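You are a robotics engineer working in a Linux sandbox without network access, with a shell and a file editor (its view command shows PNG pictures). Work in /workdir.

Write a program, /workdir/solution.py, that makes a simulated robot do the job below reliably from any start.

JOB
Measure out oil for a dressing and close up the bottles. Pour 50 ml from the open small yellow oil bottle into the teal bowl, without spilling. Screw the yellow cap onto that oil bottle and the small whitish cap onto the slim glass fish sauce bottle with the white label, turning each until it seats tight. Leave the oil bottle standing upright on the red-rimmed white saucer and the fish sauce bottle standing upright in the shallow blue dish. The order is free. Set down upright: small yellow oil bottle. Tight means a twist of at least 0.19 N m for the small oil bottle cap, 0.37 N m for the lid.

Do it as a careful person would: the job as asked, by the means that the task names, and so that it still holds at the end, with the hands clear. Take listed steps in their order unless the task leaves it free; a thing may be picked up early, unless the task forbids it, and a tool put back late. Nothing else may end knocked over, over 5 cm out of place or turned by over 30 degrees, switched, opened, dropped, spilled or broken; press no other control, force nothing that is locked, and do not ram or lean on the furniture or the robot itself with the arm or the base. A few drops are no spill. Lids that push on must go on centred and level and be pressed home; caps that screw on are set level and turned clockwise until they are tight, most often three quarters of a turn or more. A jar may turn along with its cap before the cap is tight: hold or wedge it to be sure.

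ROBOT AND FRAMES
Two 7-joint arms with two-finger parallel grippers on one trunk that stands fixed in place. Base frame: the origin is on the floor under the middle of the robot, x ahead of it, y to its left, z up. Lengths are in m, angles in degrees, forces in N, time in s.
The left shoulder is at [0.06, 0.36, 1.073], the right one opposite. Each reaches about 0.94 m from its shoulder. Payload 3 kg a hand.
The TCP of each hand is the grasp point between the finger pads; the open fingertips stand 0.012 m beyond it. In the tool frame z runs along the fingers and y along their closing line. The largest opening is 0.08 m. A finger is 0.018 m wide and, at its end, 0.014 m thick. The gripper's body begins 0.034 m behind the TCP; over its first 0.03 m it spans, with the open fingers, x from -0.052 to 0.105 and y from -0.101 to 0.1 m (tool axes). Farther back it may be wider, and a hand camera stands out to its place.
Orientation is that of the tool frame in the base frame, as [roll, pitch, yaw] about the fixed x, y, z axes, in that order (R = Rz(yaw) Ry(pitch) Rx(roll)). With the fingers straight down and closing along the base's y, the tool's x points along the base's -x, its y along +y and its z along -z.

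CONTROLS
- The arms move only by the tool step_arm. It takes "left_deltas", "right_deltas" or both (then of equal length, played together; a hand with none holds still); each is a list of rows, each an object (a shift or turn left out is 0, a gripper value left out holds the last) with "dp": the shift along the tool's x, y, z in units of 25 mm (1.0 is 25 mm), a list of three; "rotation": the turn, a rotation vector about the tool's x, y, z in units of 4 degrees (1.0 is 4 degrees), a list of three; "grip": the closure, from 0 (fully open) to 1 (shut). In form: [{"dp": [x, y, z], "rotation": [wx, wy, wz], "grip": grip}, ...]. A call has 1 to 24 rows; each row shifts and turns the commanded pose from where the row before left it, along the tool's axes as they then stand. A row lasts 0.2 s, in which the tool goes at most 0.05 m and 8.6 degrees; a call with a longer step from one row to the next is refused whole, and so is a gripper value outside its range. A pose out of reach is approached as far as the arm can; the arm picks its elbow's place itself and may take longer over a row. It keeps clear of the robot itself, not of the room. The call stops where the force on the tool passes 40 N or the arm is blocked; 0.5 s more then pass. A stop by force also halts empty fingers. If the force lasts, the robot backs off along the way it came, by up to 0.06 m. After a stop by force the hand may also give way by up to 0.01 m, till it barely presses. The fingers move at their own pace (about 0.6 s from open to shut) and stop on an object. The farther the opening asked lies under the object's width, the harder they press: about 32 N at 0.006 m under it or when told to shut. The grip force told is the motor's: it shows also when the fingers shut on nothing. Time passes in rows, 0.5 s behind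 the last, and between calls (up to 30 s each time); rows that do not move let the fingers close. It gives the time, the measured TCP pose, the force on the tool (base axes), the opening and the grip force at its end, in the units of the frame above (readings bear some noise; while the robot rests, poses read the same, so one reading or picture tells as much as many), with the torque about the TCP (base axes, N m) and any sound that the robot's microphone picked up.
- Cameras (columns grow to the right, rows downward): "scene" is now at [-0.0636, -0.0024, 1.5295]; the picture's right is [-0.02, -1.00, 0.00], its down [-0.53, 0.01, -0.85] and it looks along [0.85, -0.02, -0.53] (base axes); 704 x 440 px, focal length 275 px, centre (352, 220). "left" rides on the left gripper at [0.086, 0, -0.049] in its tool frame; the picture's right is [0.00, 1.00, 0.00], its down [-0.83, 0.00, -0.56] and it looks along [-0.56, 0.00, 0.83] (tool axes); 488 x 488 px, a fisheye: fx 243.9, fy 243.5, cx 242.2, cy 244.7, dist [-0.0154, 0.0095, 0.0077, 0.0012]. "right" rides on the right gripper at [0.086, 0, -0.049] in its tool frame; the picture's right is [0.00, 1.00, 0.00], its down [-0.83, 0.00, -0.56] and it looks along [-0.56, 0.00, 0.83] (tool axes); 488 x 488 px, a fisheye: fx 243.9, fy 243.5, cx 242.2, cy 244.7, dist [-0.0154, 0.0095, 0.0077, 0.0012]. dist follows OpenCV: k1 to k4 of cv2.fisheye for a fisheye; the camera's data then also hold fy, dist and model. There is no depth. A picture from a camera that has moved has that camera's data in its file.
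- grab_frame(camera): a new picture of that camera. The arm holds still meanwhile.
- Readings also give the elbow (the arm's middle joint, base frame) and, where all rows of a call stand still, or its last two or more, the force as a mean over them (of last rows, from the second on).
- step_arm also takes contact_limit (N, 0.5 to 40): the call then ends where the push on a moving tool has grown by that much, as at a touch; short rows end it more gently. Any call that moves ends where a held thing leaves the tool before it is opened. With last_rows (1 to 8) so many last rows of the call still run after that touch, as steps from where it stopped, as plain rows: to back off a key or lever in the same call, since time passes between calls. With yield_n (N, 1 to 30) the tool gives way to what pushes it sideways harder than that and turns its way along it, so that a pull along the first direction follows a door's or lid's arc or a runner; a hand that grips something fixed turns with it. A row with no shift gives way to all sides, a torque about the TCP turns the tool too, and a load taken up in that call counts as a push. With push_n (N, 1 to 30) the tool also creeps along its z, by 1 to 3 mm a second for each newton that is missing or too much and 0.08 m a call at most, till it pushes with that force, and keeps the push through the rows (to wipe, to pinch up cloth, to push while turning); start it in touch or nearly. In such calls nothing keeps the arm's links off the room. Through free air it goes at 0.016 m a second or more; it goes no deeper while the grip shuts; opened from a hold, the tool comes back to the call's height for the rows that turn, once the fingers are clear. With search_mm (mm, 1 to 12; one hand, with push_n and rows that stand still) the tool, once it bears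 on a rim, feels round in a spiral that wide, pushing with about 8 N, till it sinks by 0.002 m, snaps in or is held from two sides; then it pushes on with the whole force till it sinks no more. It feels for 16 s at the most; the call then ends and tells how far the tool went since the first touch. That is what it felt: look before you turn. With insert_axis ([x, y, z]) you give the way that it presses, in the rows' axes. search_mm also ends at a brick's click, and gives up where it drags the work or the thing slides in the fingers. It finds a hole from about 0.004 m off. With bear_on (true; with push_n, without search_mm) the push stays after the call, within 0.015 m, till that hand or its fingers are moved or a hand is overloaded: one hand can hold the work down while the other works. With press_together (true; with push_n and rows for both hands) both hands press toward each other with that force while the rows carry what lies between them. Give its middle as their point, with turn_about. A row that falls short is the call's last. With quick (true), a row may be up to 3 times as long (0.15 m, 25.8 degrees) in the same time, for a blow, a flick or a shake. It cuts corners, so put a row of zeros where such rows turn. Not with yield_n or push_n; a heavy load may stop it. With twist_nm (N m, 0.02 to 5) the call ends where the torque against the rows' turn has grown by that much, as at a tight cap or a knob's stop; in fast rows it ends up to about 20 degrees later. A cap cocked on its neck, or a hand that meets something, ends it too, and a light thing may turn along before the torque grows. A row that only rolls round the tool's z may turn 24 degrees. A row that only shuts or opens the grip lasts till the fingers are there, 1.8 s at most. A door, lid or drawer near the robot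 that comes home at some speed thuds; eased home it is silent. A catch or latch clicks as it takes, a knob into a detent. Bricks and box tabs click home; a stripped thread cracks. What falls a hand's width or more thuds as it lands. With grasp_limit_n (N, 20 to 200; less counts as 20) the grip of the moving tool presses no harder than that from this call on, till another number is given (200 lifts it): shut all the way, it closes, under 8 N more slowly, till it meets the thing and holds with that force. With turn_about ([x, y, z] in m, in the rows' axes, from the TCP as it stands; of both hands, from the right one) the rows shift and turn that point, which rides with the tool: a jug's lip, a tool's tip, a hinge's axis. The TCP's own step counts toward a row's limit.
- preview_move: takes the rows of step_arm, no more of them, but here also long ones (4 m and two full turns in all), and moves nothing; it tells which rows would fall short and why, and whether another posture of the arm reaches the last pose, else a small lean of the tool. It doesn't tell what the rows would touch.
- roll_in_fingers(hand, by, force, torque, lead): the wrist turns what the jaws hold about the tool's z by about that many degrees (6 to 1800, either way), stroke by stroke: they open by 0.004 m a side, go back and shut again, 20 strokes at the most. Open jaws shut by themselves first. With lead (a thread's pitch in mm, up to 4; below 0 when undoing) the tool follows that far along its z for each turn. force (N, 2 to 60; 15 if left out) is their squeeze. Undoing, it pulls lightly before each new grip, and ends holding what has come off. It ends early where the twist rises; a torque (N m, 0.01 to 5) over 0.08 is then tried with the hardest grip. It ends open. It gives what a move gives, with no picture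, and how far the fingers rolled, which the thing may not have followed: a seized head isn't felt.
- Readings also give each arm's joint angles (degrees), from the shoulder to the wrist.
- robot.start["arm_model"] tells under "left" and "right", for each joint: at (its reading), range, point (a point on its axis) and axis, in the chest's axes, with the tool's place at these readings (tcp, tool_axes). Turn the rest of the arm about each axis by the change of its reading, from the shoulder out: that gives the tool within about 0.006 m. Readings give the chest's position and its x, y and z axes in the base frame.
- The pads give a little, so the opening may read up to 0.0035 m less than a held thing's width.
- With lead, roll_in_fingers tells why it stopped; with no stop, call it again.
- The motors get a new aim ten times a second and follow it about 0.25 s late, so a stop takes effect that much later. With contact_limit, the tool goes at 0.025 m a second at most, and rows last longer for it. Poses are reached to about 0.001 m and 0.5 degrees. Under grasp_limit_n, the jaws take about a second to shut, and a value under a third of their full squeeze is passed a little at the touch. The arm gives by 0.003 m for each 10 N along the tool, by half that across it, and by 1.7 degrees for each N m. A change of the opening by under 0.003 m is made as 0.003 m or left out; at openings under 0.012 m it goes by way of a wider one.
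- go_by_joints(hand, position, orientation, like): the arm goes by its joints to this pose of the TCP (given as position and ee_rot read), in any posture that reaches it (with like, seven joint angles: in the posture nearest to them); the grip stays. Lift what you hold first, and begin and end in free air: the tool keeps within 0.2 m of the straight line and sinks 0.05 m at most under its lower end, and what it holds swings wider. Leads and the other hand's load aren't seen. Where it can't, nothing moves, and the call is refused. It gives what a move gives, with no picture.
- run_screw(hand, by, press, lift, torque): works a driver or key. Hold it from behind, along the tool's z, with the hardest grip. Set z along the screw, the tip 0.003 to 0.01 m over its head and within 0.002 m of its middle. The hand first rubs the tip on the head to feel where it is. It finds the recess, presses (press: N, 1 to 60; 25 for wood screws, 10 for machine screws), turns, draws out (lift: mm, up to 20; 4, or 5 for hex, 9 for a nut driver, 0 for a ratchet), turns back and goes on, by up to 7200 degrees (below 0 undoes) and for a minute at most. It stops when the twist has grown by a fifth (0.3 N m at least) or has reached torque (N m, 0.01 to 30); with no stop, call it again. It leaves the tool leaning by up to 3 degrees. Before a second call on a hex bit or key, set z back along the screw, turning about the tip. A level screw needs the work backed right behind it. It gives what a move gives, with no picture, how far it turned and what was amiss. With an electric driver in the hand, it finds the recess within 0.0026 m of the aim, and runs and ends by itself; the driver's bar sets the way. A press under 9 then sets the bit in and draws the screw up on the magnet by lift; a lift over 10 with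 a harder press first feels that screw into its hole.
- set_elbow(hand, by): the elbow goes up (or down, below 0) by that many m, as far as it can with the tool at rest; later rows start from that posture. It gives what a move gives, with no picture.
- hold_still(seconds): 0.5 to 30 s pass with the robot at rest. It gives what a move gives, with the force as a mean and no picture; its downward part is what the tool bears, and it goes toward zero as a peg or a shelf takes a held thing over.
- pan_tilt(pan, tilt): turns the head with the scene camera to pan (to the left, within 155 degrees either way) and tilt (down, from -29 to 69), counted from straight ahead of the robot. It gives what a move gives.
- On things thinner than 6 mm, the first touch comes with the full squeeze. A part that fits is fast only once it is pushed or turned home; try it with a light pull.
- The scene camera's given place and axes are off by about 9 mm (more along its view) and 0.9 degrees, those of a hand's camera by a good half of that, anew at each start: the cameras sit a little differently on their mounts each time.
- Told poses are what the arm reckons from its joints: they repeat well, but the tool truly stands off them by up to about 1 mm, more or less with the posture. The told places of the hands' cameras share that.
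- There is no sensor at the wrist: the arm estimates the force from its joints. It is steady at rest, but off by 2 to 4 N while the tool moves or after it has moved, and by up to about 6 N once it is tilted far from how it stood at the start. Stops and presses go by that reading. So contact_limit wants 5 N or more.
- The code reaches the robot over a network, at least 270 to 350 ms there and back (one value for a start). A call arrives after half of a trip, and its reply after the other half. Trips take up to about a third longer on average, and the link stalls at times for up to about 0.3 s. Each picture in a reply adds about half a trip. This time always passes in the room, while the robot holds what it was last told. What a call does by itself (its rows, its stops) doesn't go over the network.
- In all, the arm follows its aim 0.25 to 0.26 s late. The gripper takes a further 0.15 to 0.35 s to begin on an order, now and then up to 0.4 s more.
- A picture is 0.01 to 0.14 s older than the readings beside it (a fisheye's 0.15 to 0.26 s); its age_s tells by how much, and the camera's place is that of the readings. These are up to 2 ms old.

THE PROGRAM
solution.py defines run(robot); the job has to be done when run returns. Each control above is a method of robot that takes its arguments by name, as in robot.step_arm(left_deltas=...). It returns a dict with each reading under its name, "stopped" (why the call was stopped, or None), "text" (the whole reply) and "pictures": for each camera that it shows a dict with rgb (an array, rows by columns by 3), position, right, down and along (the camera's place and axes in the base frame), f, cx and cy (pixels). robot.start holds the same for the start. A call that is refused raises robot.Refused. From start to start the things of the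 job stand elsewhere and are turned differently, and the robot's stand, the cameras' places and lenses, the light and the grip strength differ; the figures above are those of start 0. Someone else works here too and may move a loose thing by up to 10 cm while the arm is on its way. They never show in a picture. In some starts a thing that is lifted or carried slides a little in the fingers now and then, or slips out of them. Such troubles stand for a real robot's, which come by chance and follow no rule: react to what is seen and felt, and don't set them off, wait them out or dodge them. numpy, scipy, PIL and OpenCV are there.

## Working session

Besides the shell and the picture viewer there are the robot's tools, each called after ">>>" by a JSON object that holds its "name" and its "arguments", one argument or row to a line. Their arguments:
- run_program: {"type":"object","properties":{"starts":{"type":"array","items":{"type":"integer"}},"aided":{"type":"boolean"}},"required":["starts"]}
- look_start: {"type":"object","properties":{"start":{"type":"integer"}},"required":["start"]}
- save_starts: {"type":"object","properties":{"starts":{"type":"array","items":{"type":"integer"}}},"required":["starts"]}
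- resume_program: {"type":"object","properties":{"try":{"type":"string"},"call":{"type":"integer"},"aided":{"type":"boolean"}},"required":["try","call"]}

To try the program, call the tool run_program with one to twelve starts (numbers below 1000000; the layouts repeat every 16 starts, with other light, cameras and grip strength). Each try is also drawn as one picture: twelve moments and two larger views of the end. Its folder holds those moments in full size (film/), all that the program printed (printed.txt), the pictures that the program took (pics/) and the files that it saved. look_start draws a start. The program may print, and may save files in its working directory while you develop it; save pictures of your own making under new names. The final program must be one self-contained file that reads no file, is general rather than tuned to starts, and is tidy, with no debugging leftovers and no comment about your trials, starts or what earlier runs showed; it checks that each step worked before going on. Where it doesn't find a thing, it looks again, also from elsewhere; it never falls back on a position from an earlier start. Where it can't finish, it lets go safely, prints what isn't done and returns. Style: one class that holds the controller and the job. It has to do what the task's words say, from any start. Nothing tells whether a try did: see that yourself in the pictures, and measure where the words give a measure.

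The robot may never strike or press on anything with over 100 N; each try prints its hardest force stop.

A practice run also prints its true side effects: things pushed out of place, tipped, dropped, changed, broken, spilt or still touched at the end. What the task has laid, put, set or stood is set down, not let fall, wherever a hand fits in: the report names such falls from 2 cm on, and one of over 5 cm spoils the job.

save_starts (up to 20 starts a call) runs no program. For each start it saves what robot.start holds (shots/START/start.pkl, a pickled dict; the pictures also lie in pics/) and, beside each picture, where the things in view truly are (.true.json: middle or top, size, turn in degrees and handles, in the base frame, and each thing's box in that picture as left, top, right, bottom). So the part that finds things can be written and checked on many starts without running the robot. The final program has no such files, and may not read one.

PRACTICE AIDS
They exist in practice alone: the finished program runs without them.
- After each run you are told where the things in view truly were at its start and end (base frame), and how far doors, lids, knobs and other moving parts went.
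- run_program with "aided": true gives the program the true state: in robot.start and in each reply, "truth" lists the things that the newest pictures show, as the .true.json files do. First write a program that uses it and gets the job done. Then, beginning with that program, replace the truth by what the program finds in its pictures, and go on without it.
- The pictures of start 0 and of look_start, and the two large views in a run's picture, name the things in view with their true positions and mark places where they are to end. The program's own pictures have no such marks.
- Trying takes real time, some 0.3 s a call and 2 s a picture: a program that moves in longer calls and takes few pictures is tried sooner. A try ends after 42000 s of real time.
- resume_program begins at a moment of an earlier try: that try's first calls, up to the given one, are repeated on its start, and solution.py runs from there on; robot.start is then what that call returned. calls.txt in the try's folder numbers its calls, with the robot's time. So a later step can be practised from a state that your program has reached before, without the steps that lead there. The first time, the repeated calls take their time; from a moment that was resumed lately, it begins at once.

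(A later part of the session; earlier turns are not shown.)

```bash
cd /workdir; cat src/g_ctl.py src/h_look.py
```

```text
    # ------------------------------------------------------------ controller

    def call(self, control, **arguments):
        try:
            reply = getattr(self.robot, control)(**arguments)
        except self.robot.Refused as refusal:
            raise RuntimeError(f"{control} was refused: {refusal}") from None
        self.state.update(reply)
        return reply

    def step(self, hand, rows, **options):
        """Plays rows on a hand. Returns why it was stopped, or None."""
        return self.call("step_arm", **{hand + "_deltas": rows}, **options)["stopped"]

    def pose(self, hand):
        tool = Rotation.from_euler("xyz", self.state[hand + "_ee_rot"], degrees=True).as_matrix()
        return np.array(self.state[hand + "_position"]), tool

    def angles(self, hand):
        return np.array(self.state[hand + "_joint angles"])

    def opening(self, hand):
        return self.state[hand + "_gripper_width"]

    def is_empty(self, hand):
        return self.opening(hand) < 0.015 or self.state[hand + "_finger_force"] < 9

    def follow(self, hand, poses, **options):
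        """Leads a hand through poses, one to a row. Returns why it was stopped, or None."""
        for first in range(0, len(poses), 24):
            path = [self.pose(hand)] + poses[first:first + 24]
            rows = [dict(dp=(a[1].T @ (b[0] - a[0]) / 0.025).tolist(), rotation=(turn_between(a[1], b[1]) / 4).tolist())
                    for a, b in zip(path, path[1:])]
            stopped = self.step(hand, rows, **options)
            if stopped:
                return stopped
        return None

    def legs(self, hand, poses, step, angle):
        """The way from where a hand is through the poses, in steps of at most that length and angle."""
        path = []
        for a, b in zip([self.pose(hand)] + poses, poses):
            size = max(np.linalg.norm(b[0] - a[0]) / step, np.linalg.norm(turn_between(a[1], b[1])) / angle)
            path += between(a, b, max(1, int(np.ceil(size))))
        return path

    def off_by(self, hand, pose):
        """How far a hand is from a pose; a degree counts as 2 mm."""
        position, tool = self.pose(hand)
        return max(np.linalg.norm(position - pose[0]), 0.002 * np.linalg.norm(turn_between(tool, pose[1])))

    def move(self, hand, poses, step=0.035, angle=7.5):
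        """Moves a hand through free air along the poses, and checks that it got there with what it holds."""
        stopped = self.follow(hand, self.legs(hand, poses, step, angle))
        if not stopped and self.off_by(hand, poses[-1]) > 0.002:
            stopped = self.follow(hand, self.legs(hand, poses[-1:], step, angle))
        self.check_hold(hand)
        if stopped or self.off_by(hand, poses[-1]) > 0.006:
            self.bumps += bool(stopped)
            raise RuntimeError(f"the {hand} hand didn't get where it should: {stopped or 'out of reach'}")

    def move_back(self, hand, way, step):
        """Takes a hand back to the start of a way, from wherever along it the hand is."""
        fine = spaced(way, 4)
        passed = (int(np.argmin([self.off_by(hand, pose) for pose in fine])) + 3) // 4
        self.move(hand, way[:max(passed, 1)][::-1], step)

    def lower(self, hand, z, force):
        """Lowers a hand slowly to a height, or till it bears on something with that force. Returns its height."""
        for _ in range(8):
            position, tool = self.pose(hand)
            self.follow(hand, self.legs(hand, [(at_height(position, z), tool)], 0.002, 1), contact_limit=force)
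            reached = self.pose(hand)[0][2]
            if reached < z + 0.009 or reached > position[2] - 0.002:
                break
        return reached

    def roll(self, hand, angle, step, **options):
        """Rolls a hand clockwise about its fingers. Returns how far it went, and why it was stopped or None."""
        count, before = max(1, int(np.ceil(abs(angle) / step))), self.angles(hand)[6]
        rows = [dict(rotation=[0.0, 0.0, float(angle / count / 4)])] * count
        stopped = self.step(hand, rows, **options)
        return np.copysign(self.angles(hand)[6] - before, angle), stopped

    def swing(self, hand, angles):
        """Takes an arm by its joints to another posture or, if that is refused, by leading its hand the same way."""
        self.ways_out[hand], self.entry = [], (hand, angles)
        tcps, tools, _, _ = forward(self.arms[hand], np.linspace(self.angles(hand), angles, 13)[1:])
        with warnings.catch_warnings():
            warnings.simplefilter("ignore")      # level fingers lie on the Euler angles' pole
            orientation = Rotation.from_matrix(tools[-1]).as_euler("xyz", degrees=True)
        try:
            stopped = self.call("go_by_joints", hand=hand, position=tcps[-1].tolist(), orientation=orientation.tolist(),
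                                like=angles.tolist())["stopped"]
        except RuntimeError:
            self.move(hand, list(zip(tcps, tools)))
            return
        if stopped:
            raise RuntimeError(f"the {hand} arm was stopped: {stopped}")

    def open(self, hand, width=0.08):
        """Opens a hand; off the light glass bottle in stages, so that no pad drags it along."""
        name, self.holding[hand], pose = self.holding[hand], None, self.pose(hand)
        stages = self.opening(hand) + np.array([0.004, 0.009, 0.016, 0.028] if name == "sauce" else [])
        self.step(hand, [dict(grip=1 - float(w) / 0.08) for w in (*stages[stages < width], width)])
        if name == "oil":
            self.ease_off(hand, pose)

    def ease_off(self, hand, pose):
        """Draws the fingers back from the oil bottle that they held in a pose, and looks whether it has stayed behind."""
        for _ in range(3):
            if self.off_by(hand, pose) > 0.004 or self.opening(hand) < 0.078:
                self.follow(hand, self.legs(hand, [pose], 0.004, 2))
                self.step(hand, [dict(grip=0.0)])
            self.peel(hand)
            self.follow(hand, self.legs(hand, [(pose[0] - 0.047 * pose[1][:, 2], pose[1])], 0.015, 2))
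            if not oil_bottle_at_hand(in_tool_frame(self.view(hand), self.offsets[hand])):
                return
        self.holding[hand] = "oil"
        raise RuntimeError("the oil bottle clings to the fingers")

    def peel(self, hand):
        """Feels, by sinking a little, whether the soft oil bottle clings to the open fingers, and draws them slowly off it."""
        def bears():
            return self.state[hand + "_force"][2] > 11

        for drawn in range(40):
            if not bears():
                self.step(hand, [dict(dp=[-0.08, 0.0, 0.0])] * (2 if drawn else 4))
                if not bears():
                    return
            self.step(hand, [dict(dp=[0.0, 0.0, -0.06])] + [{}] * 20)

    def grip(self, hand, name, height=0.0):
        """Shuts a hand on a thing at a height, and checks that it is about as wide there as it should be."""
        width = 2 * np.interp(height, *SHAPES[name])
        self.step(hand, [dict(grip=1 - SHUT_TO.get(name, 0) / 0.08), {}, {}], grasp_limit_n=GRIP_FORCE[name])
        if self.is_empty(hand) or not 0.72 * width < self.opening(hand) < width + 0.005:
            raise RuntimeError(f"the {hand} hand missed the {TITLE[name]}")
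        self.holding[hand] = name

    def check_hold(self, hand):
        """Checks that a hand still has what it took; if not, the thing has to be looked for below."""
        name = self.holding[hand]
        if name and self.is_empty(hand):
            position, tool = self.pose(hand)
            below = at_height(position, COUNTER)
            self.open(hand)
            self.places[name] = below
            self.missing.add(name)
            self.fallen.add(name)
            self.ways_out[hand] = (self.side_way(hand, below, heading_of(tool[:, 2]), position[2] - COUNTER) if name in CAP
                                   else self.top_way(hand, position, tool))
            raise RuntimeError(f"the {TITLE[name]} slipped out of the {hand} hand")

    def retire(self, hand):
        """Takes a hand to rest, by what is left of its way out."""
        z = self.pose(hand)[0][2]
        way = [(at_height(place, max(place[2], z)), axes) for place, axes in self.ways_out.get(hand, []) if place[2] > z - 0.02]
        if way:
            self.move(hand, way)
        self.swing(hand, self.rests[hand])

    def withdraw(self):
        """Lets go and takes the hands to rest, one that works from above first."""
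        for slope, hand in sorted((self.pose(hand)[1][2, 2], hand) for hand in self.ways_out):
            width = 0.08 if slope > -0.7 else 2 * RADIUS[self.holding[hand] or "oil cap"] + 0.01
            if self.holding[hand] or self.opening(hand) < width - 0.01:
                self.open(hand, width)
            self.retire(hand)
            if self.opening(hand) < 0.075:
                self.open(hand)
            del self.ways_out[hand]
    # ------------------------------------------------------------ looking

    def view(self, camera):
        """A new picture, in which what the arms and their bottles cover counts as not shown."""
        raw = self.call("grab_frame", camera=camera)["pictures"][camera]
        pic = with_layers(placed(raw, self.offsets.get(camera)), self.casts[camera])
        if camera == "scene":
            pic["axes"] = turn(self.scene_turn) @ pic["axes"]
        for hand in HANDS:
            balls = arm_balls(self.arms[hand], self.angles(hand)[None])[0]
            if hand == camera:
                balls = np.delete(balls, range(4, len(HAND_BALLS)), 0)
            elif self.holding[hand] in CAP:
                position, tool = self.pose(hand)
                balls = np.vstack([balls, carried(bottle_balls(self.holding[hand]), position[None], tool[None])[0]])
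            pic = without(pic, balls + [0, 0, 0, 0.004])
        return pic

    def views(self):
        return [self.view(camera) for camera in ("scene", *HANDS) if not self.holding.get(camera)]

    def past_bottles(self, pic, name):
        """A picture in which the bottles that may hide a thing count as not shown."""
        within = gap(self.places[name], pic["position"]) + 0.15 if name in self.places else np.inf
        balls = [standing_balls(other, place) + [0, 0, 0, 0.004] for other, place in self.but(name).items()
                 if other in CAP and gap(place, pic["position"]) < within]
        return without(pic, np.reshape(balls, (-1, 4)))

    def resemblance(self, pic, name, feet):
        """A thing's likeness; one that has fallen may lie either way up."""
        return np.max([likeness(pic, name, feet, overturned) for overturned in {False, name in self.fallen}], 0)

    def match(self, name, pics, feet):
        """How well a thing matches each picture at each place, how much that counts, and which places are in plain view."""
        scores, in_view = np.stack([self.resemblance(self.past_bottles(pic, name), name, feet) for pic in pics], 1)
        for other, place in self.but(STAND.get(name), *self.holding.values()).items():
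            if RADIUS[other] > RADIUS[name]:
                scores *= np.linalg.norm((feet - place)[:, :2], axis=1) > RADIUS[name] + RADIUS[other] - 0.02
        distances = cdist([pic["position"] for pic in pics], feet)
        weights = np.maximum(in_view, 0.05) / (0.05 + distances ** 2)
        return scores * ramp(in_view, 0, 0.05), weights / weights.sum(0), np.any((in_view > 0.9) & (distances < 0.85), 0)

    def note(self, name, place, pics):
        """Notes where a thing was found; a large thing's place is bettered by its outlines in the hand cameras' pictures."""
        on_stand = STAND.get(name) in self.places and gap(place, self.places[STAND[name]]) < 0.04
        place = at_height(place, COUNTER + DISH_BOTTOM * on_stand)
        fits = [(*fit_place(pic, name, place), np.linalg.norm(place - pic["position"])) for pic in pics
                if "dist" in pic and RADIUS[name] > 0.03]
        fits = [(foot, distance ** -2) for foot, share, distance in fits if share > 0.6 and gap(foot, place) < 0.025]
        self.places[name] = np.average([place] + [foot for foot, _ in fits], 0, [2.0] + [weight for _, weight in fits])
        self.missing.discard(name)

    def search(self, pics):
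        """Looks for the missing things all over the worktop, the plainest first."""
        for name in ("bowl", "oil", "dish", "saucer", "sauce", "oil cap", "sauce cap"):
            if name not in self.missing:
                continue
            if self.inward is None:
                feet = grid_around(np.array([0.7, 0.1, COUNTER]), 0.9, 0.01)
                feet = feet[(feet[:, 0] > 0.3) & (feet[:, 0] < 1.15)]
            else:
                feet = grid_around(at_height(np.mean(list(self.places.values()), 0), COUNTER), 0.75, 0.005)
                feet = feet[(self.depth(feet) > 0.012) & (self.depth(feet) < 0.47)]
                if name != "saucer" and "saucer" in self.places:
                    feet = feet[self.room(np.c_[feet, np.zeros(len(feet))][:, None], {}) > 0]
            scores, weights, _ = self.match(name, pics, feet)
            score = np.sum(scores * weights, 0)
            if name in self.places:
                score += 0.1 * (np.linalg.norm(feet - self.places[name], axis=1) < 0.13)
            if score.max() > 0.42:
                self.note(name, feet[score.argmax()], pics)
            if name == "dish" and self.inward is None:
                return

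    def track(self, pics):
        """Looks for each thing around its last place. Returns those that were moved, and those not seen at all."""
        moved, gone = [], []
        settled = [thing for name in CAP if ("stand", name) not in self.to_do for thing in (name, STAND[name])]
        for name, place in self.but(*self.missing, *self.holding.values(), *settled).items():
            feet = grid_around(place, 0.125, 0.004)
            feet = np.vstack([place, feet[self.depth(feet) > min(0.01, self.depth(place) - 0.01)]])
            scores, weights, plain = self.match(name, pics, feet)
            score = np.sum(scores * weights, 0)
            sights = np.array([[place - pic["position"]] for pic in pics])
            aside = np.linalg.norm(np.cross(feet - place, unit(sights)), axis=2)
            in_line = aside < 0.009 + 0.015 * np.linalg.norm(sights, axis=2)
            stayed = max(scores.max(1, where=in_line, initial=-1) @ weights[:, 0],
                         score[np.linalg.norm(feet - place, axis=1) < 0.018].max(), -1 if plain[0] else 0.5)
            if score.max() > max(0.45, stayed + 0.2 + 0.1 * self.moves[name]):
                self.note(name, feet[score.argmax()], pics)
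                self.moves[name] += 1
                moved.append(name)
            elif stayed < 0.15 - 0.1 * self.moves[name]:
                self.moves[name] += 1
                gone.append(name)
        return moved, gone

    def watch(self):
        """Checks, in the midst of a step, that the things still stand where the plan took them to be."""
        moved, gone = self.track(self.views())
        if moved or gone:
            raise RuntimeError(f"the {TITLE[(moved + gone)[0]]} is no longer where it was")

    def locate(self, hand, name):
        """Finds a thing's exact place from near by. Returns the picture."""
        pic, place = self.past_bottles(self.view(hand), name), self.places[name]
        feet = grid_around(place, 0.03, 0.002)
        scores = self.resemblance(pic, name, feet)[0]
        likeliest = feet[np.argmax(scores - np.linalg.norm(feet - place, axis=1))]
        foot, share = max((fit_place(pic, name, start) for start in (place, likeliest)), key=lambda fit: fit[1])
        labelled = name == "sauce" and np.any(scores[np.linalg.norm(feet - foot, axis=1) < 0.01] > 0.45)
        if share < (0.45 if name == "oil" else 0.15 if labelled else 0.35):
            self.missing.add(name)
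            raise RuntimeError(f"the {TITLE[name]} can't be made out where it should be")
        self.places[name] = foot
        if gap(foot, place) > 0.022:
            raise RuntimeError(f"the {TITLE[name]} is no longer where it was")
        return pic

    def peek(self):
        """Pictures from above the worktop's edge, at places all along it."""
        pics, along = [], np.cross(UP, self.inward)
        middle = np.mean(list(self.places.values()), 0) @ along
        for hand, sides in zip(HANDS, ((0.35, 0.1), (-0.35, -0.1))):
            for side in sides:
                spot = at_height((self.edge + 0.03) * self.inward + (middle + side) * along, HOVER)
                shoulder = at_height(self.arms[hand]["point"][1], HOVER)
                position = shoulder + (spot - shoulder) * min(1, 0.6 / gap(spot, shoulder))
                tool = down_axes(heading_of(spot + 0.15 * self.inward - position))
                angles, margin = inverse(self.arms[hand], self.rests[hand][None], position[None], tool[None], 25, 0.0)
                if margin[0] > 4 and room_to_balls(arm_balls(self.arms[hand], angles), self.resting_balls(OTHER[hand]))[0] > 0.04:
                    self.swing(hand, angles[0])
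                    pics.append(self.view(hand))
            self.withdraw()
        return pics

    def get_bearings(self):
        """Finds the worktop's edge by the plainest things on it, and takes the arms to rest. Returns the pictures."""
        pics = [self.view(hand) for hand in HANDS]
        self.search(pics)
        if len(self.places) < 3:
            self.search(pics + [self.view("scene")])
        if not self.places:
            raise RuntimeError("none of the things is in sight")
        self.inward, self.edge = find_edge(pics, np.array(list(self.places.values())))
        self.choose_rests()
        for hand in HANDS:
            self.ways_out[hand] = []
        self.withdraw()
        return pics

    def align_scene(self):
        """Turns the scene camera's axes till its picture agrees with the things' places."""
        pic = self.view("scene")
        pic.update({layer: cv2.GaussianBlur(pic[layer], (0, 0), 1.5) for layer in ("teal", "blue", "oil", "rim", "pale", "body")})

        def mismatch(vector):
            turned = dict(pic, axes=turn(vector) @ pic["axes"])
            return -sum(likeness(turned, name, place[None])[0][0] for name, place in self.places.items())

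        self.scene_turn = self.scene_turn + descend(mismatch, np.zeros(3), 0.8)

    def survey(self):
        """Brings all places up to date, with the arms at rest."""
        first = self.inward is None
        pics = self.get_bearings() + [self.view(hand) for hand in HANDS] if first else self.views()
        self.missing.update(self.track(pics)[1])
        if first:
            self.search(pics)
            self.align_scene()
        if self.missing:
            self.search(pics + self.peek())
        if "bowl" not in self.missing:
            self.note("bowl", self.places["bowl"], pics)
```

```bash
cd /workdir; cat src/e_arm.py; sed -n 1,110p src/a_geom.py; cat dev/t15.py dev/par.sh dev/sub.py
```

```text
# ---------------------------------------------------------------- the arms

# The hand as balls in the tool frame (x, y, z, radius): fingers, body, camera, wrist.
HAND_BALLS = np.array(
    [[0, y, z, 0.011] for y in (-0.048, 0.048) for z in (-0.004, -0.024)]
    + [[0, y, z, 0.03] for y in (-0.074, -0.037, 0, 0.037, 0.074) for z in (-0.062, -0.085)]
    + [[-0.025, 0, -0.061, 0.027], [0.09, 0, -0.064, 0.024], [0.055, 0, -0.085, 0.02]]
    + [[0, y, -0.125, 0.026] for y in (-0.06, 0.06)]
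    + [[0, 0, z, 0.048] for z in (-0.125, -0.165, -0.207, -0.25)])
WRIST_BALLS = len(HAND_BALLS) - 4
# The wrist's housing stands out to one side of the forearm: toward the elbow, sideways, 0, radius.
HOUSING_BALLS = np.array([[0, 0.085, 0, 0.05], [0.07, 0.085, 0, 0.042], [0.14, 0.065, 0, 0.05]])
TRUNK_BALLS = np.array([[0, 0, z, 0.16] for z in (0.9, 1.05, 1.2, 1.35, 1.5)])
WOUND_BACK = {"left": 80, "right": 170}          # heading, from the arm's own, that leaves 250 degrees clockwise
NO_PLAN = dict(rating=-1.0, cost=9.0)
DOWN_POSTURE = np.array([0, 20, 0, 90, 0, 70, -45], float)
SIDE_POSTURES = np.array([[0, 30, 0, 100, 115, 60, 35], [0, 30, 0, 100, -115, 60, -35]], float)


def arm_model(start, hand):
    """An arm's joints and tool in the base frame, at the joint angles given with them."""
    model = {key: np.array(value, float) for key, value in start["arm_model"][hand].items()
             if key in ("at", "range", "point", "axis", "tcp", "tool_axes")}
    chest, axes = np.array(start["chest position"]), np.array(start["chest axes"])
    tool = Rotation.from_matrix((model["tool_axes"] @ axes).T).as_matrix()
    return dict(model, point=chest + model["point"] @ axes, axis=unit(model["axis"] @ axes),
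                tcp=chest + model["tcp"] @ axes, tool_axes=tool, side=SIDE[hand])


def forward(model, angles):
    """TCP, tool axes and the joints' points and axes for rows of joint angles."""
    lean, shift = np.tile(np.eye(3), (len(angles), 1, 1)), np.zeros((len(angles), 3))
    points, axes = [], []
    for point, axis, change in zip(model["point"], model["axis"], (angles - model["at"]).T):
        points.append(lean @ point + shift)
        axes.append(lean @ axis)
        lean = lean @ turn(change[:, None] * axis)
        shift = points[-1] - lean @ point
    return lean @ model["tcp"] + shift, lean @ model["tool_axes"], np.stack(points, 1), np.stack(axes, 1)


def inverse(model, angles, positions, tools, steps, swivel=1.0):
    """Joint angles near the given ones for tool poses, and the degrees left to the joints' limits (-1: not reached)."""
    low, high = model["range"].T
    low = np.maximum(low, [-999, -999, -999, 28, -999, -10, -999])       # no straight elbow, no folded wrist
    freedom = np.array([1, 1, swivel, 1, 1, 1, 1])
    for step in range(steps + 1):
        tcp, tool, points, axes = forward(model, angles)
        twist = Rotation.from_matrix(tools @ tool.transpose(0, 2, 1)).as_rotvec()
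        error = np.hstack([positions - tcp, 0.3 * twist])
        reached = np.linalg.norm(error, axis=1) < 0.001
        if step == steps or reached.all():
            break
        slopes = np.concatenate([np.cross(axes, tcp[:, None] - points), 0.3 * axes], 2) * freedom[:, None]
        change = (slopes @ np.linalg.solve(slopes.transpose(0, 2, 1) @ slopes + 2e-4 * np.eye(6), error[..., None]))[..., 0]
        change *= 0.4 / np.maximum(abs(change).max(1, keepdims=True), 0.4)
        angles = np.clip(angles + np.degrees(change) * freedom, low, high)
    return angles, np.where(reached, np.minimum(angles - low, high - angles).min(1), -1.0)


def carried(balls, tcp, tool):
    """Balls of the tool frame in the base frame, for rows of tool poses."""
    centres = tcp[:, None] + balls[:, :3] @ tool.transpose(0, 2, 1)
    return np.concatenate([centres, np.broadcast_to(balls[:, 3:], centres.shape[:2] + (1,))], 2)


def arm_balls(model, angles):
    """Hand, forearm and upper arm as balls, for rows of joint angles."""
    tcp, tool, points, axes = forward(model, angles)
    shoulder, elbow, wrist = points[:, 1:2], points[:, 3:4], points[:, 4:5]
    centres = np.concatenate([wrist + np.linspace(0, 1, 6)[:, None] * (elbow - wrist), (shoulder + elbow) / 2], 1)
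    radii = np.broadcast_to(np.array([0.075, 0.08, 0.08, 0.08, 0.09, 0.09, 0.09])[:, None], centres.shape[:2] + (1,))
    forearm = model["side"] * np.stack([axes[:, 4], -axes[:, 5], np.cross(axes[:, 5], axes[:, 4])], 2)
    return np.concatenate([carried(HAND_BALLS, tcp, tool), carried(HOUSING_BALLS, wrist[:, 0], forearm),
                           np.concatenate([centres, radii], 2)], 1)


def standing_balls(name, foot):
    """A standing bottle as balls."""
    heights = np.linspace(0.65 * RADIUS[name], HEIGHT[name] - 0.01, 10)
    return np.column_stack([foot + heights[:, None] * UP, np.interp(heights, *SHAPES[name])])


def bottle_balls(name):
    """A carried bottle as balls in the tool frame."""
    return standing_balls(name, -CARRY_AT[name] * UP)[:, [2, 1, 0, 3]]


def room_to_things(balls, places):
    """Least distance from each row of balls to things that stand at these places."""
    room = np.ones(len(balls))
    for name, foot in places.items():
        beside = np.linalg.norm(balls[..., :2] - foot[:2], axis=-1)
        for top, radius in zip(*SHAPES[name]):
            apart = np.hypot(np.maximum(beside - radius, 0), np.maximum(balls[..., 2] - foot[2] - top, 0))
            room = np.minimum(room, (apart - balls[..., 3]).min(1))
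    return room


def room_to_balls(balls, others):
    """Least distance from each row of balls to other balls."""
    apart = cdist(balls[..., :3].reshape(-1, 3), others[:, :3]) - others[:, 3]
    return (apart.min(1).reshape(balls.shape[:2]) - balls[..., 3]).min(1)


def worth(plan):
    """A plan's rating, less what speaks against it; the first bit of room counts most."""
    return 2 * np.sqrt(plan["rating"]) - plan["cost"] if plan["rating"] > 0 else -9.0


def best_of(plans):
    return max(plans, key=worth, default=NO_PLAN)


def rated(plans, *ratings):
    """The plans with their ratings lowered to the least of further ones."""
    return [dict(plan, rating=min(plan["rating"], *more)) for plan, *more in zip(plans, *ratings)]
import warnings
from collections import Counter
from functools import partial

import cv2
import numpy as np
from scipy.ndimage import map_coordinates
from scipy.optimize import least_squares, minimize
from scipy.spatial.distance import cdist
from scipy.spatial.transform import Rotation

UP = np.array([0.0, 0.0, 1.0])
HANDS = ("left", "right")
OTHER = {"left": "right", "right": "left"}
SIDE = {"left": 1, "right": -1}
COUNTER = 0.92                                   # height of the worktop
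CAMERA_AT = np.array([0.086, 0.0, -0.049])       # hand camera, tool frame
CAMERA_AXES = np.array([[0.0, 1.0, 0.0], [-0.8269, 0.0, -0.5623], [-0.5623, 0.0, 0.8269]])

# Outlines of the things: heights and the radii at these heights.
SHAPES = {
    "oil": ([0, 0.005, 0.17, 0.22, 0.246], [0.031, 0.0355, 0.0355, 0.0137, 0.0137]),
    "sauce": ([0, 0.08, 0.095, 0.12, 0.135, 0.168], [0.021, 0.021, 0.019, 0.0124, 0.0113, 0.0113]),
    "oil cap": ([0, 0.015], [0.0177, 0.0177]),
    "sauce cap": ([0, 0.018], [0.014, 0.0138]),
    "bowl": ([0, 0.025, 0.056], [0.035, 0.053, 0.0635]),
    "saucer": ([0, 0.015], [0.04, 0.065]),
    "dish": ([0, 0.03], [0.045, 0.066]),
}
GLASS_EDGE = ([0, 0.08, 0.095, 0.118, 0.135], [0.0215, 0.0212, 0.0185, 0.011, 0.0099])   # as the sauce bottle looks
HEIGHT = {name: shape[0][-1] for name, shape in SHAPES.items()}
RADIUS = {name: max(shape[1]) for name, shape in SHAPES.items()}
TITLE = {name: name for name in SHAPES} | {"oil": "oil bottle", "sauce": "fish sauce bottle"}
CAP = {"oil": "oil cap", "sauce": "sauce cap"}
STAND = {"oil": "saucer", "sauce": "dish"}
CARRY_AT = {"oil": 0.09, "sauce": 0.13}          # heights at which the bottles are gripped
HOLD_AT = {"oil": 0.11, "sauce": 0.066}
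LIFT = {"oil": 0.04, "sauce": 0.05}
GRIP_FORCE = {"oil": 28, "sauce": 32, "oil cap": 36, "sauce cap": 200}
SHUT_TO = {"oil": 0.0565}                        # so the grip slackens before it can crush the thin plastic
DISH_BOTTOM = 0.004                              # a bottle stands so much higher on the saucer or in the dish
COLLAR = 0.0135                                  # radius of the band round the fish sauce bottle's neck
CAP_GRIP = 0.014                                 # height of the TCP over a gripped cap's rim
SEATED = 0.011                                   # how far a cap sinks over its bottle's mouth
TIGHT = {"oil": 0.19, "sauce": 0.37}             # twists at which the caps are tight
WANTED = 50.0                                    # millilitres of oil
LOOK_AT = 0.14                                   # height of level fingers while their camera looks at a thing
STAND_OFF = 0.09                                 # from a bottle's axis to the TCP before a side grip
FREE_DEPTH = 0.32                                # tubs and boxes stand farther back on the worktop
HOVER = COUNTER + 0.39                           # the hands change their posture at this height
MEETING = np.array([0.45, 0.0, COUNTER + 0.46])  # where a cap goes from hand to hand


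# ---------------------------------------------------------------- geometry

def turn(vector):
    """Rotation matrix of a rotation vector in degrees."""
    return Rotation.from_rotvec(vector, degrees=True).as_matrix()


def turn_between(a, b):
    """Rotation vector in degrees that leads from axes a to axes b, in a's axes."""
    return Rotation.from_matrix(a.T @ b).as_rotvec(degrees=True)


def towards(heading):
    """Level unit vector of a heading in degrees."""
    return np.array([np.cos(np.radians(heading)), np.sin(np.radians(heading)), 0.0])


def heading_of(vector):
    return float(np.degrees(np.arctan2(vector[1], vector[0])))


def unit(vector):
    return vector / np.linalg.norm(vector, axis=-1, keepdims=True)


def gap(a, b):
    """Level distance between two places."""
    return float(np.hypot(a[0] - b[0], a[1] - b[1]))


def at_height(place, z):
    return np.array([place[0], place[1], z])


def seat(name, foot):
    """Where the rim of a cap lies that is set on its bottle."""
    return foot + (HEIGHT[name] - SEATED) * UP


def side_axes(heading):
    """Tool axes with level fingers along the heading and the camera on top."""
    return np.column_stack([UP, towards(heading - 90), towards(heading)])


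def side_pose(foot, heading, height, back=0.003):
    """Pose of level fingers that point at a bottle and stop short of its axis."""
    return foot + height * UP - back * towards(heading), side_axes(heading)


def down_axes(heading, lean=0.0):
    """Tool axes with the fingers down, leaning forward, and the camera facing the heading."""
    axes = np.column_stack([-towards(heading), towards(heading + 90), -UP])
    return axes @ turn([0.0, -lean, 0.0])


def between(a, b, count):
    """So many evenly spaced poses after pose a, up to pose b."""
from common import *
import time,types
LAY=pickle.load(open('/workdir/dev/layouts.pkl','rb'))
def mkjob(l):
    d,T=shot(l%16); P,n,dist=LAY[l%16]; side=np.cross(UP,n); P={k:v.copy() for k,v in P.items()}
    u0=P['oil cap']@side
    P['sauce cap']=(dist+0.067)*n+(u0-0.33)*side+COUNTER*UP
    if l>=16:
        r=np.random.default_rng(l); k=list(SHAPES)[r.integers(7)]; p0=P[k]
        while 1:
            P[k]=p0+r.uniform(.04,.1)*towards(r.uniform(0,360))
            if all(gap(P[a],P[k])>RADIUS[a]+RADIUS[k]+0.02 for a in P if a!=k) and RADIUS[k]<P[k]@n-dist<max(0.3-RADIUS[k],p0@n-dist) and P[k]@side>u0-0.57+RADIUS[k]: break
    j=Job(types.SimpleNamespace(start=d)); j.places=P; j.inward=n; j.edge=dist; j.missing=set(); j.choose_rests(); j.what=k if l>=16 else ''; return j
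def play(j,stop=99):
    line=''
    for k in range(min(stop,14)):
        if not j.to_do: break
        try: p=j.next_step()
        except RuntimeError: line+=' FAIL '+str([a+b for a,b in j.to_do]); break
        f=p['step'].__name__; name=p['name']; n=''.join(w[0] for w in name.split()); r=' %s %.2f'%(p['hand'][0],p['rating'])
        if f=='pour': line+='|pour'+r; j.to_do.remove(('pour',name))
        elif f=='cap': line+=f"|cap {n}"+r; j.to_do.remove(('cap',name)); del j.places[CAP[name]]; j.caps_on.add(name)
        else:
            line+=f"|{'put' if p.get('onto') else 'MV'} {n}"+r; j.places[name]=p['target']
            if p.get('onto'): j.to_do.remove(('stand',name)); j.places[name]=p['target']+.004*UP
            elif name in CAP and ('stand',name) not in j.to_do: j.to_do.append(('stand',name))
    return line.replace('0.','.')
if __name__=='__main__':
  for l in map(int,sys.argv[1:]):
    j=mkjob(l); t0=time.time(); print(l,j.what+play(j),'%.0fs'%(time.time()-t0),flush=True)
#!/bin/bash
# par.sh script args... : two processes
s=$1; shift; a=(); b=(); i=0; for x in "$@"; do if ((i%2)); then b+=($x); else a+=($x); fi; ((i++)); done
export OMP_NUM_THREADS=1 OPENBLAS_NUM_THREADS=1
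python $s "${a[@]}" > /tmp/a.txt 2>&1 & python $s "${b[@]}" > /tmp/b.txt 2>&1; wait; cat /tmp/a.txt /tmp/b.txt
def sub(f,a,b,c=1):
    f='/workdir/'+(f if '/' in f else 'src/'+f); t=open(f).read(); assert a in t,(f,a); open(f,'w').write(t.replace(a,b) if c==0 else t.replace(a,b,c))
def fn(f,name,new):
    "replace a whole function"
    import re
    f='/workdir/src/'+f; t=open(f).read(); m=re.search(r'^( *)def %s\('%name,t,re.M); ind=m[1]
    e=re.search(r'\n\n+(?=%s\S|\S)'%ind,t[m.start():]); end=m.start()+e.start() if e else len(t.rstrip('\n'))
    open(f,'w').write(t[:m.start()]+new.strip('\n')+t[end:] if new else t[:m.start()]+t[end:].lstrip('\n'))
```

```bash
cd /workdir; cat runs/047_start718/printed.txt; echo ----; cat runs/047_start715/printed.txt; ls runs/047_start718; grep -n -i "stop\|force" runs/047_start718/calls.txt | head; head -5 runs/047_start718/calls.txt
```

```text
Trouble: the fish sauce bottle is no longer where it was.
Trouble: the fish sauce bottle is no longer where it was.
Trouble: the right hand didn't get where it should: stopped in row 3 (right hand): the force on the tool passed its limit at 40 N (the readings are from after the stop); the commanded pose is now the measured one.
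About 51 ml of oil are in the bowl.
----
Trouble: the left hand didn't get where it should: stopped in row 3 (left hand): the force on the tool passed its limit at 50 N (the readings are from after the stop); the commanded pose is now the measured one.
Trouble: the left hand didn't get where it should: stopped in row 3 (left hand): the force on the tool passed its limit at 49 N (the readings are from after the stop); the commanded pose is now the measured one.
Trouble: the left hand didn't get where it should: stopped in row 3 (left hand): the force on the tool passed its limit at 48 N (the readings are from after the stop); the commanded pose is now the measured one.
About 49 ml of oil are in the bowl.
Not done: standing the oil bottle on the saucer
Not done: standing the fish sauce bottle on the dish
calls.txt
film
film.png
pics
printed.txt
solution.py
1 1.3 s grab_frame
2 1.9 s grab_frame
3 5.6 s go_by_joints
4 9.0 s go_by_joints
5 9.3 s grab_frame
```

```bash
cd /workdir; ls runs/047_start718/pics | grep png | tail -60 | tr '\n' ' '; wc -l runs/047_start718/calls.txt; awk '{printf "%s:%s:%s ", $1,$2,substr($4,1,2)}' runs/047_start718/calls.txt | tail -c 3000; cat dev/show.py; cat dev/tail.py
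```

```text
407_right.png 408_right.png 410_right.png 414_scene.png 415_left.png 417_scene.png 418_left.png 419_left.png 421_left.png 431_left.png 433_left.png 460_scene.png 461_left.png 462_right.png 464_scene.png 465_left.png 466_right.png 468_scene.png 469_left.png 470_right.png 472_scene.png 473_left.png 474_right.png 478_scene.png 479_left.png 480_right.png 482_scene.png 483_left.png 484_right.png 486_scene.png 487_left.png 488_right.png 490_scene.png 491_left.png 492_right.png 494_scene.png 495_left.png 496_right.png 497_right.png 502_scene.png 503_left.png 504_right.png 506_scene.png 507_left.png 508_right.png 510_scene.png 511_left.png 512_right.png 514_scene.png 515_left.png 516_right.png 517_right.png 519_right.png 523_scene.png 524_left.png 526_scene.png 527_left.png 529_scene.png 530_left.png 536_right.png 510 runs/047_start718/calls.txt
:434.1:st 281:434.4:gr 282:435.1:gr 283:435.7:gr 284:437.7:st 285:438.1:gr 286:438.7:gr 287:439.4:gr 288:441.4:st 289:441.9:gr 290:442.5:gr 291:443.1:gr 292:444.0:gr 293:446.0:st 294:446.4:gr 295:448.3:st 296:450.8:st 297:451.3:gr 298:452.8:st 299:453.2:gr 300:453.9:gr 301:454.6:gr 302:458.7:st 303:459.0:gr 304:459.7:gr 305:460.5:gr 306:464.6:st 307:464.9:gr 308:465.6:gr 309:466.4:gr 310:467.7:st 311:472.4:st 312:474.0:st 313:475.6:st 314:477.3:st 315:477.7:gr 316:479.0:st 317:480.6:st 318:481.1:gr 319:484.6:st 320:489.1:go 321:489.7:gr 322:490.4:gr 323:491.0:gr 324:498.9:go 325:499.3:gr 326:500.0:gr 327:500.6:gr 328:502.5:st 329:502.9:gr 330:503.5:gr 331:504.2:gr 332:506.1:st 333:506.5:gr 334:507.2:gr 335:507.9:gr 336:509.7:st 337:510.1:gr 338:511.0:gr 339:511.6:gr 340:512.3:gr 341:514.0:st 342:514.3:gr 343:516.4:st 344:519.6:st 345:521.1:st 346:521.4:gr 347:522.1:gr 348:523.6:st 349:524.0:gr 350:524.7:gr 351:526.2:st 352:526.6:gr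 353:527.3:gr 354:528.7:st 355:534.4:st 356:535.9:st 357:538.8:st 358:540.5:st 359:542.0:st 360:542.4:gr 361:545.8:st 362:550.4:go 363:550.7:gr 364:551.3:gr 365:552.0:gr 366:557.2:go 367:557.5:gr 368:558.2:gr 369:558.8:gr 370:560.5:st 371:560.8:gr 372:561.5:gr 373:562.2:gr 374:564.2:st 375:564.6:gr 376:565.4:gr 377:566.0:gr 378:567.9:st 379:568.2:gr 380:568.9:gr 381:569.5:gr 382:570.3:gr 383:572.1:st 384:572.6:gr 385:575.4:st 386:578.0:st 387:580.9:go 388:581.4:gr 389:582.0:gr 390:584.6:st 391:585.3:gr 392:585.9:gr 393:586.6:gr 394:588.4:st 395:588.8:gr 396:591.2:st 397:592.4:st 398:594.9:st 399:596.1:st 400:599.6:st 401:601.5:st 402:607.3:st 403:608.9:st 404:610.0:st 405:610.4:gr 406:614.1:st 407:614.4:gr 408:616.0:st 409:619.2:st 410:620.5:st 411:621.6:st 412:622.7:st 413:624.6:st 414:630.4:st 415:632.4:st 416:635.7:st 417:637.2:st 418:639.1:st 419:641.0:st 420:642.4:st 421:643.7:st 422:644.8:st 423:646.6:st 424:648.2:st 425:649.6:st 426:651.7:st 427:656.3:go 428:657.9:st 429:660.0:st 430:663.8:st 431:668.1:go 432:668.5:gr 433:669.1:gr 434:669.8:gr 435:674.6:go 436:675.1:gr 437:675.8:gr 438:676.4:gr 439:678.4:st 440:678.9:gr 441:679.6:gr 442:680.2:gr 443:682.0:st 444:682.4:gr 445:683.1:gr 446:683.8:gr 447:685.5:st 448:688.0:st 449:692.1:go 450:692.5:gr 451:693.2:gr 452:693.9:gr 453:698.8:go 454:699.2:gr 455:699.9:gr 456:700.5:gr 457:702.3:st 458:702.7:gr 459:703.3:gr 460:703.9:gr 461:705.9:st 462:706.2:gr 463:706.9:gr 464:707.5:gr 465:709.4:st 466:709.8:gr 467:710.4:gr 468:711.1:gr 469:711.8:gr 470:715.2:st 471:716.3:st 472:720.6:go 473:724.8:go 474:725.2:gr 475:725.8:gr 476:726.4:gr 477:728.0:st 478:728.4:gr 479:729.1:gr 480:729.7:gr 481:731.5:st 482:731.9:gr 483:732.6:gr 484:733.2:gr 485:735.0:st 486:735.4:gr 487:736.0:gr 488:736.6:gr 489:737.3:gr 490:739.1:st 491:739.5:gr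 492:741.5:st 493:744.6:st 494:746.0:st 495:746.5:gr 496:747.1:gr 497:749.4:st 498:749.7:gr 499:750.5:gr 500:752.6:st 501:753.0:gr 502:753.7:gr 503:755.0:st 504:760.9:st 505:763.5:st 506:765.2:st 507:766.6:st 508:767.0:gr 509:770.4:st 510:774.7:go import sys,cv2,numpy as np
run=sys.argv[1]; cols=int(sys.argv[2]); sc=float(sys.argv[3]); ims=[]
for n in sys.argv[4:]:
    im=cv2.imread(f'/workdir/runs/{run}/pics/{n}.png')
    im=cv2.resize(im,None,fx=sc,fy=sc,interpolation=cv2.INTER_AREA)
    cv2.putText(im,n,(4,14),0,0.5,(0,255,0),1); ims.append(im)
H=max(i.shape[0] for i in ims);W=max(i.shape[1] for i in ims)
out=np.zeros(((len(ims)+cols-1)//cols*H,cols*W,3),np.uint8)
for k,i in enumerate(ims): out[k//cols*H:k//cols*H+i.shape[0],k%cols*W:k%cols*W+i.shape[1]]=i
cv2.imwrite('/tmp/m.png',out)


import time,os,sys,traceback,pickle
np.set_printoptions(precision=4,suppress=True,linewidth=200,legacy='1.25')
NT={'small oil bottle':'oil','small oil bottle cap':'oil cap','cheese bowl':'bowl','saucer':'saucer','fish sauce bottle':'sauce','lid':'sauce cap','shallow dish':'dish'}
_fit_place,_neck_shift,_oil_level,_in_hand=fit_place,neck_shift,oil_level,oil_bottle_in_hand
SURVEY_ONLY=False
class Dev(Job):
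    def __init__(s,robot):
        s.n=0; s.T={}; s.last={}; s.t0=time.time(); super().__init__(robot); s.note_truth(robot.start)
    def note_truth(s,r):
        for t in r.get('truth') or []:
            if t['name'] in NT:
                k=NT[t['name']]; old=s.T.get(k); s.T[k]=t; h=[h for h in HANDS if s.holding[h]==k]
                if h:
                    p,R=s.pose(h[0]); print('    INHAND',k,(R.T@(t['centre']-p)*1000).round(),t.get('tilt'),'%.1f'%np.degrees(np.arccos(np.clip(abs(R[2,0 if k in CAP else 2]),0,1))))
                elif old and (np.linalg.norm(np.subtract(old['centre'],t['centre']))>0.004 or abs((old.get('tilt') or 0)-(t.get('tilt') or 0))>3): print('    TRUTH MOVED',k,old['centre'],t['centre'],t.get('tilt'))
    def err(s,k,p=None):
        p=s.places[k] if p is None else p
        return ((p-s.T[k]['centre'])[:2]*1000).round(1) if k in s.T else p[:2]
    def call(s,control,**k):
        t0=time.time()
        try: r=super().call(control,**k)
        except RuntimeError as e: print('REFUSED',e); raise
        s.n+=1
        if control=='grab_frame':
            print(s.n,'pic',k['camera']); s.note_truth(r)
            with open('views.pkl','ab') as f: pickle.dump(dict({a:b for a,b in vars(s).items() if a not in ('robot','state')},camera=k['camera'],stack=[x.name for x in traceback.extract_stack()[-8:]],state={a:b for a,b in s.state.items() if a.startswith(('left_','right_'))}),f)
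            return r
        if s.state['t']>2000 or time.time()-s.t0>14000: raise KeyboardInterrupt
        h=k.get('hand') or ('left' if 'left_deltas' in k else 'right' if 'right_deltas' in k else None)
        extra=[l for l in r['text'].split('\n') if not l.startswith(('left_','right_','chest','head','t:','stops so far')) and 'joints allow' not in l]
        o={a:b for a,b in k.items() if a not in ('left_deltas','right_deltas','hand','position','orientation','like')}
        for hh in ([h] if h else HANDS):
            g=lambda x:s.state[hh+'_'+x]
            print(s.n,control[:5],hh[0],'t%.1f w%.0f'%(s.state['t'],time.time()-t0),g('position'),'F',g('force'),'Tz',g('torque')[2],s.state[OTHER[hh]+'_torque'][2],'g',g('gripper_width'),g('finger_force'),'q',[round(x) for x in g('joint angles')],o or '','STOP '+r['stopped'][:150] if r['stopped'] else '','EXTRA %s'%extra if extra else '')
        return r
    def match(s,name,pics,feet):
        res=super().match(name,pics,feet); sc=(res[0]*res[1]).sum(0); iv=res[2]; i=sc.argmax(); far=np.linalg.norm(feet-feet[i],axis=1)>0.04
        near=np.linalg.norm(feet-s.places.get(name,feet[i]),axis=1)<0.013
        s.last[name]='%s %.2f%s'%(name,sc[near].max(initial=0),'' if iv[near].all() else '?')+('' if near[i] else '<%.2f@%.0f'%(sc[i],1000*gap(feet[i],s.places[name])))+('/%.2f'%sc[far].max() if len(feet)>5000 else '')
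        return res
    def track(s,pics):
        s.last={}; r=super().track(pics); print('  TRACK',*s.last.values(),r if any(r) else '',sep=' | '); return r
    def search(s,pics):
        s.last={}; super().search(pics); print('  SEARCH',*[v+' '+str(s.err(k) if k in s.places else None) for k,v in s.last.items()],sep=' | ')
    def next_step(s):
        pickle.dump({k:v for k,v in vars(s).items() if k not in ('robot','state')},open('plan%d.pkl'%s.n,'wb'))
        t0=time.process_time(); st=p=super().next_step()
        print('STEP',p['step'].__name__,p['name'],p.get('onto') or '',p['hand'][0],'t%.0f w%.0f plan %.0fs'%(s.state['t'],time.time()-s.t0,time.process_time()-t0),{k:(round(float(v),2) if not isinstance(v,str) else v) for k,v in {**p.get('grip',{}),**p}.items() if np.isscalar(v)},*[f'{k}{s.err(k)}' for k in s.places if s.T])
        return st
    def survey(s):
        s.rounds=getattr(s,'rounds',[])+[len(s.to_do)]
        if s.rounds.count(len(s.to_do))>13: raise KeyboardInterrupt
        super().survey()
        if SURVEY_ONLY: s.peek(); raise KeyboardInterrupt
    def gauge(s,*a):
        v=super().gauge(*a); print('GAUGE %.1f poured %.1f'%(v,s.poured),getattr(s,'meant',0)); return v
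    def dip(s,plan,volume,amount):
        s.meant=amount; super().dip(plan,volume,amount)
    def roll(s,hand,angle,step,**k):
        r=super().roll(hand,angle,step,**k)
        if k: print('  ROLL %.0f z %.4f'%(r[0],s.pose(hand)[0][2]),(r[1] or '')[-60:])
        return r
def fit_place(pic,name,foot):
    f,sh=_fit_place(pic,name,foot)
    if sys._getframe(1).f_code.co_name!='note' and sys._getframe(2).f_code.co_name!='note': print('  FIT',name,J.err(name,f),'%.2f'%sh)
    return f,sh
def neck_shift(pic,name,foot):
    d=_neck_shift(pic,name,foot); print('  NECK',name,(d[:2]*1000).round(1),J.err(name,foot+d)); return d
_slide=cap_slide
def cap_slide(pic,cap):
    r=_slide(pic,cap); print('  SLIDE %.1f'%(1000*r)); return r
def oil_level(pic,foot):
    r=_oil_level(pic,foot); print('  LEVEL %.4f %.2f'%r); return r
def oil_bottle_in_hand(pic,height):
    r=_in_hand(pic,height); print('  LIE',((r[0]+0.17*r[1])*1000).round(1),r[1].round(3),'%.2f'%r[2]); return r
def run(robot):
    global J
    so=sys.stdout; sys.stdout=open('log.txt','w',buffering=1)
    try:
        J=Dev(robot); J.run()
    except KeyboardInterrupt: print('ABORT')
    except Exception: traceback.print_exc(file=sys.stdout); print('CRASH',file=so)
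    print('END t%.0f w%.0f'%(J.state['t'],time.time()-J.t0)); sys.stdout=so; print('%.0f'%J.poured,*[a+b for a,b in J.to_do if not SURVEY_ONLY])
```

```bash
cd /workdir/dev; python show.py 047_start718 3 0.8 468_scene 472_scene 474_right 478_scene 494_scene 497_right
```

```text
(no output)
```

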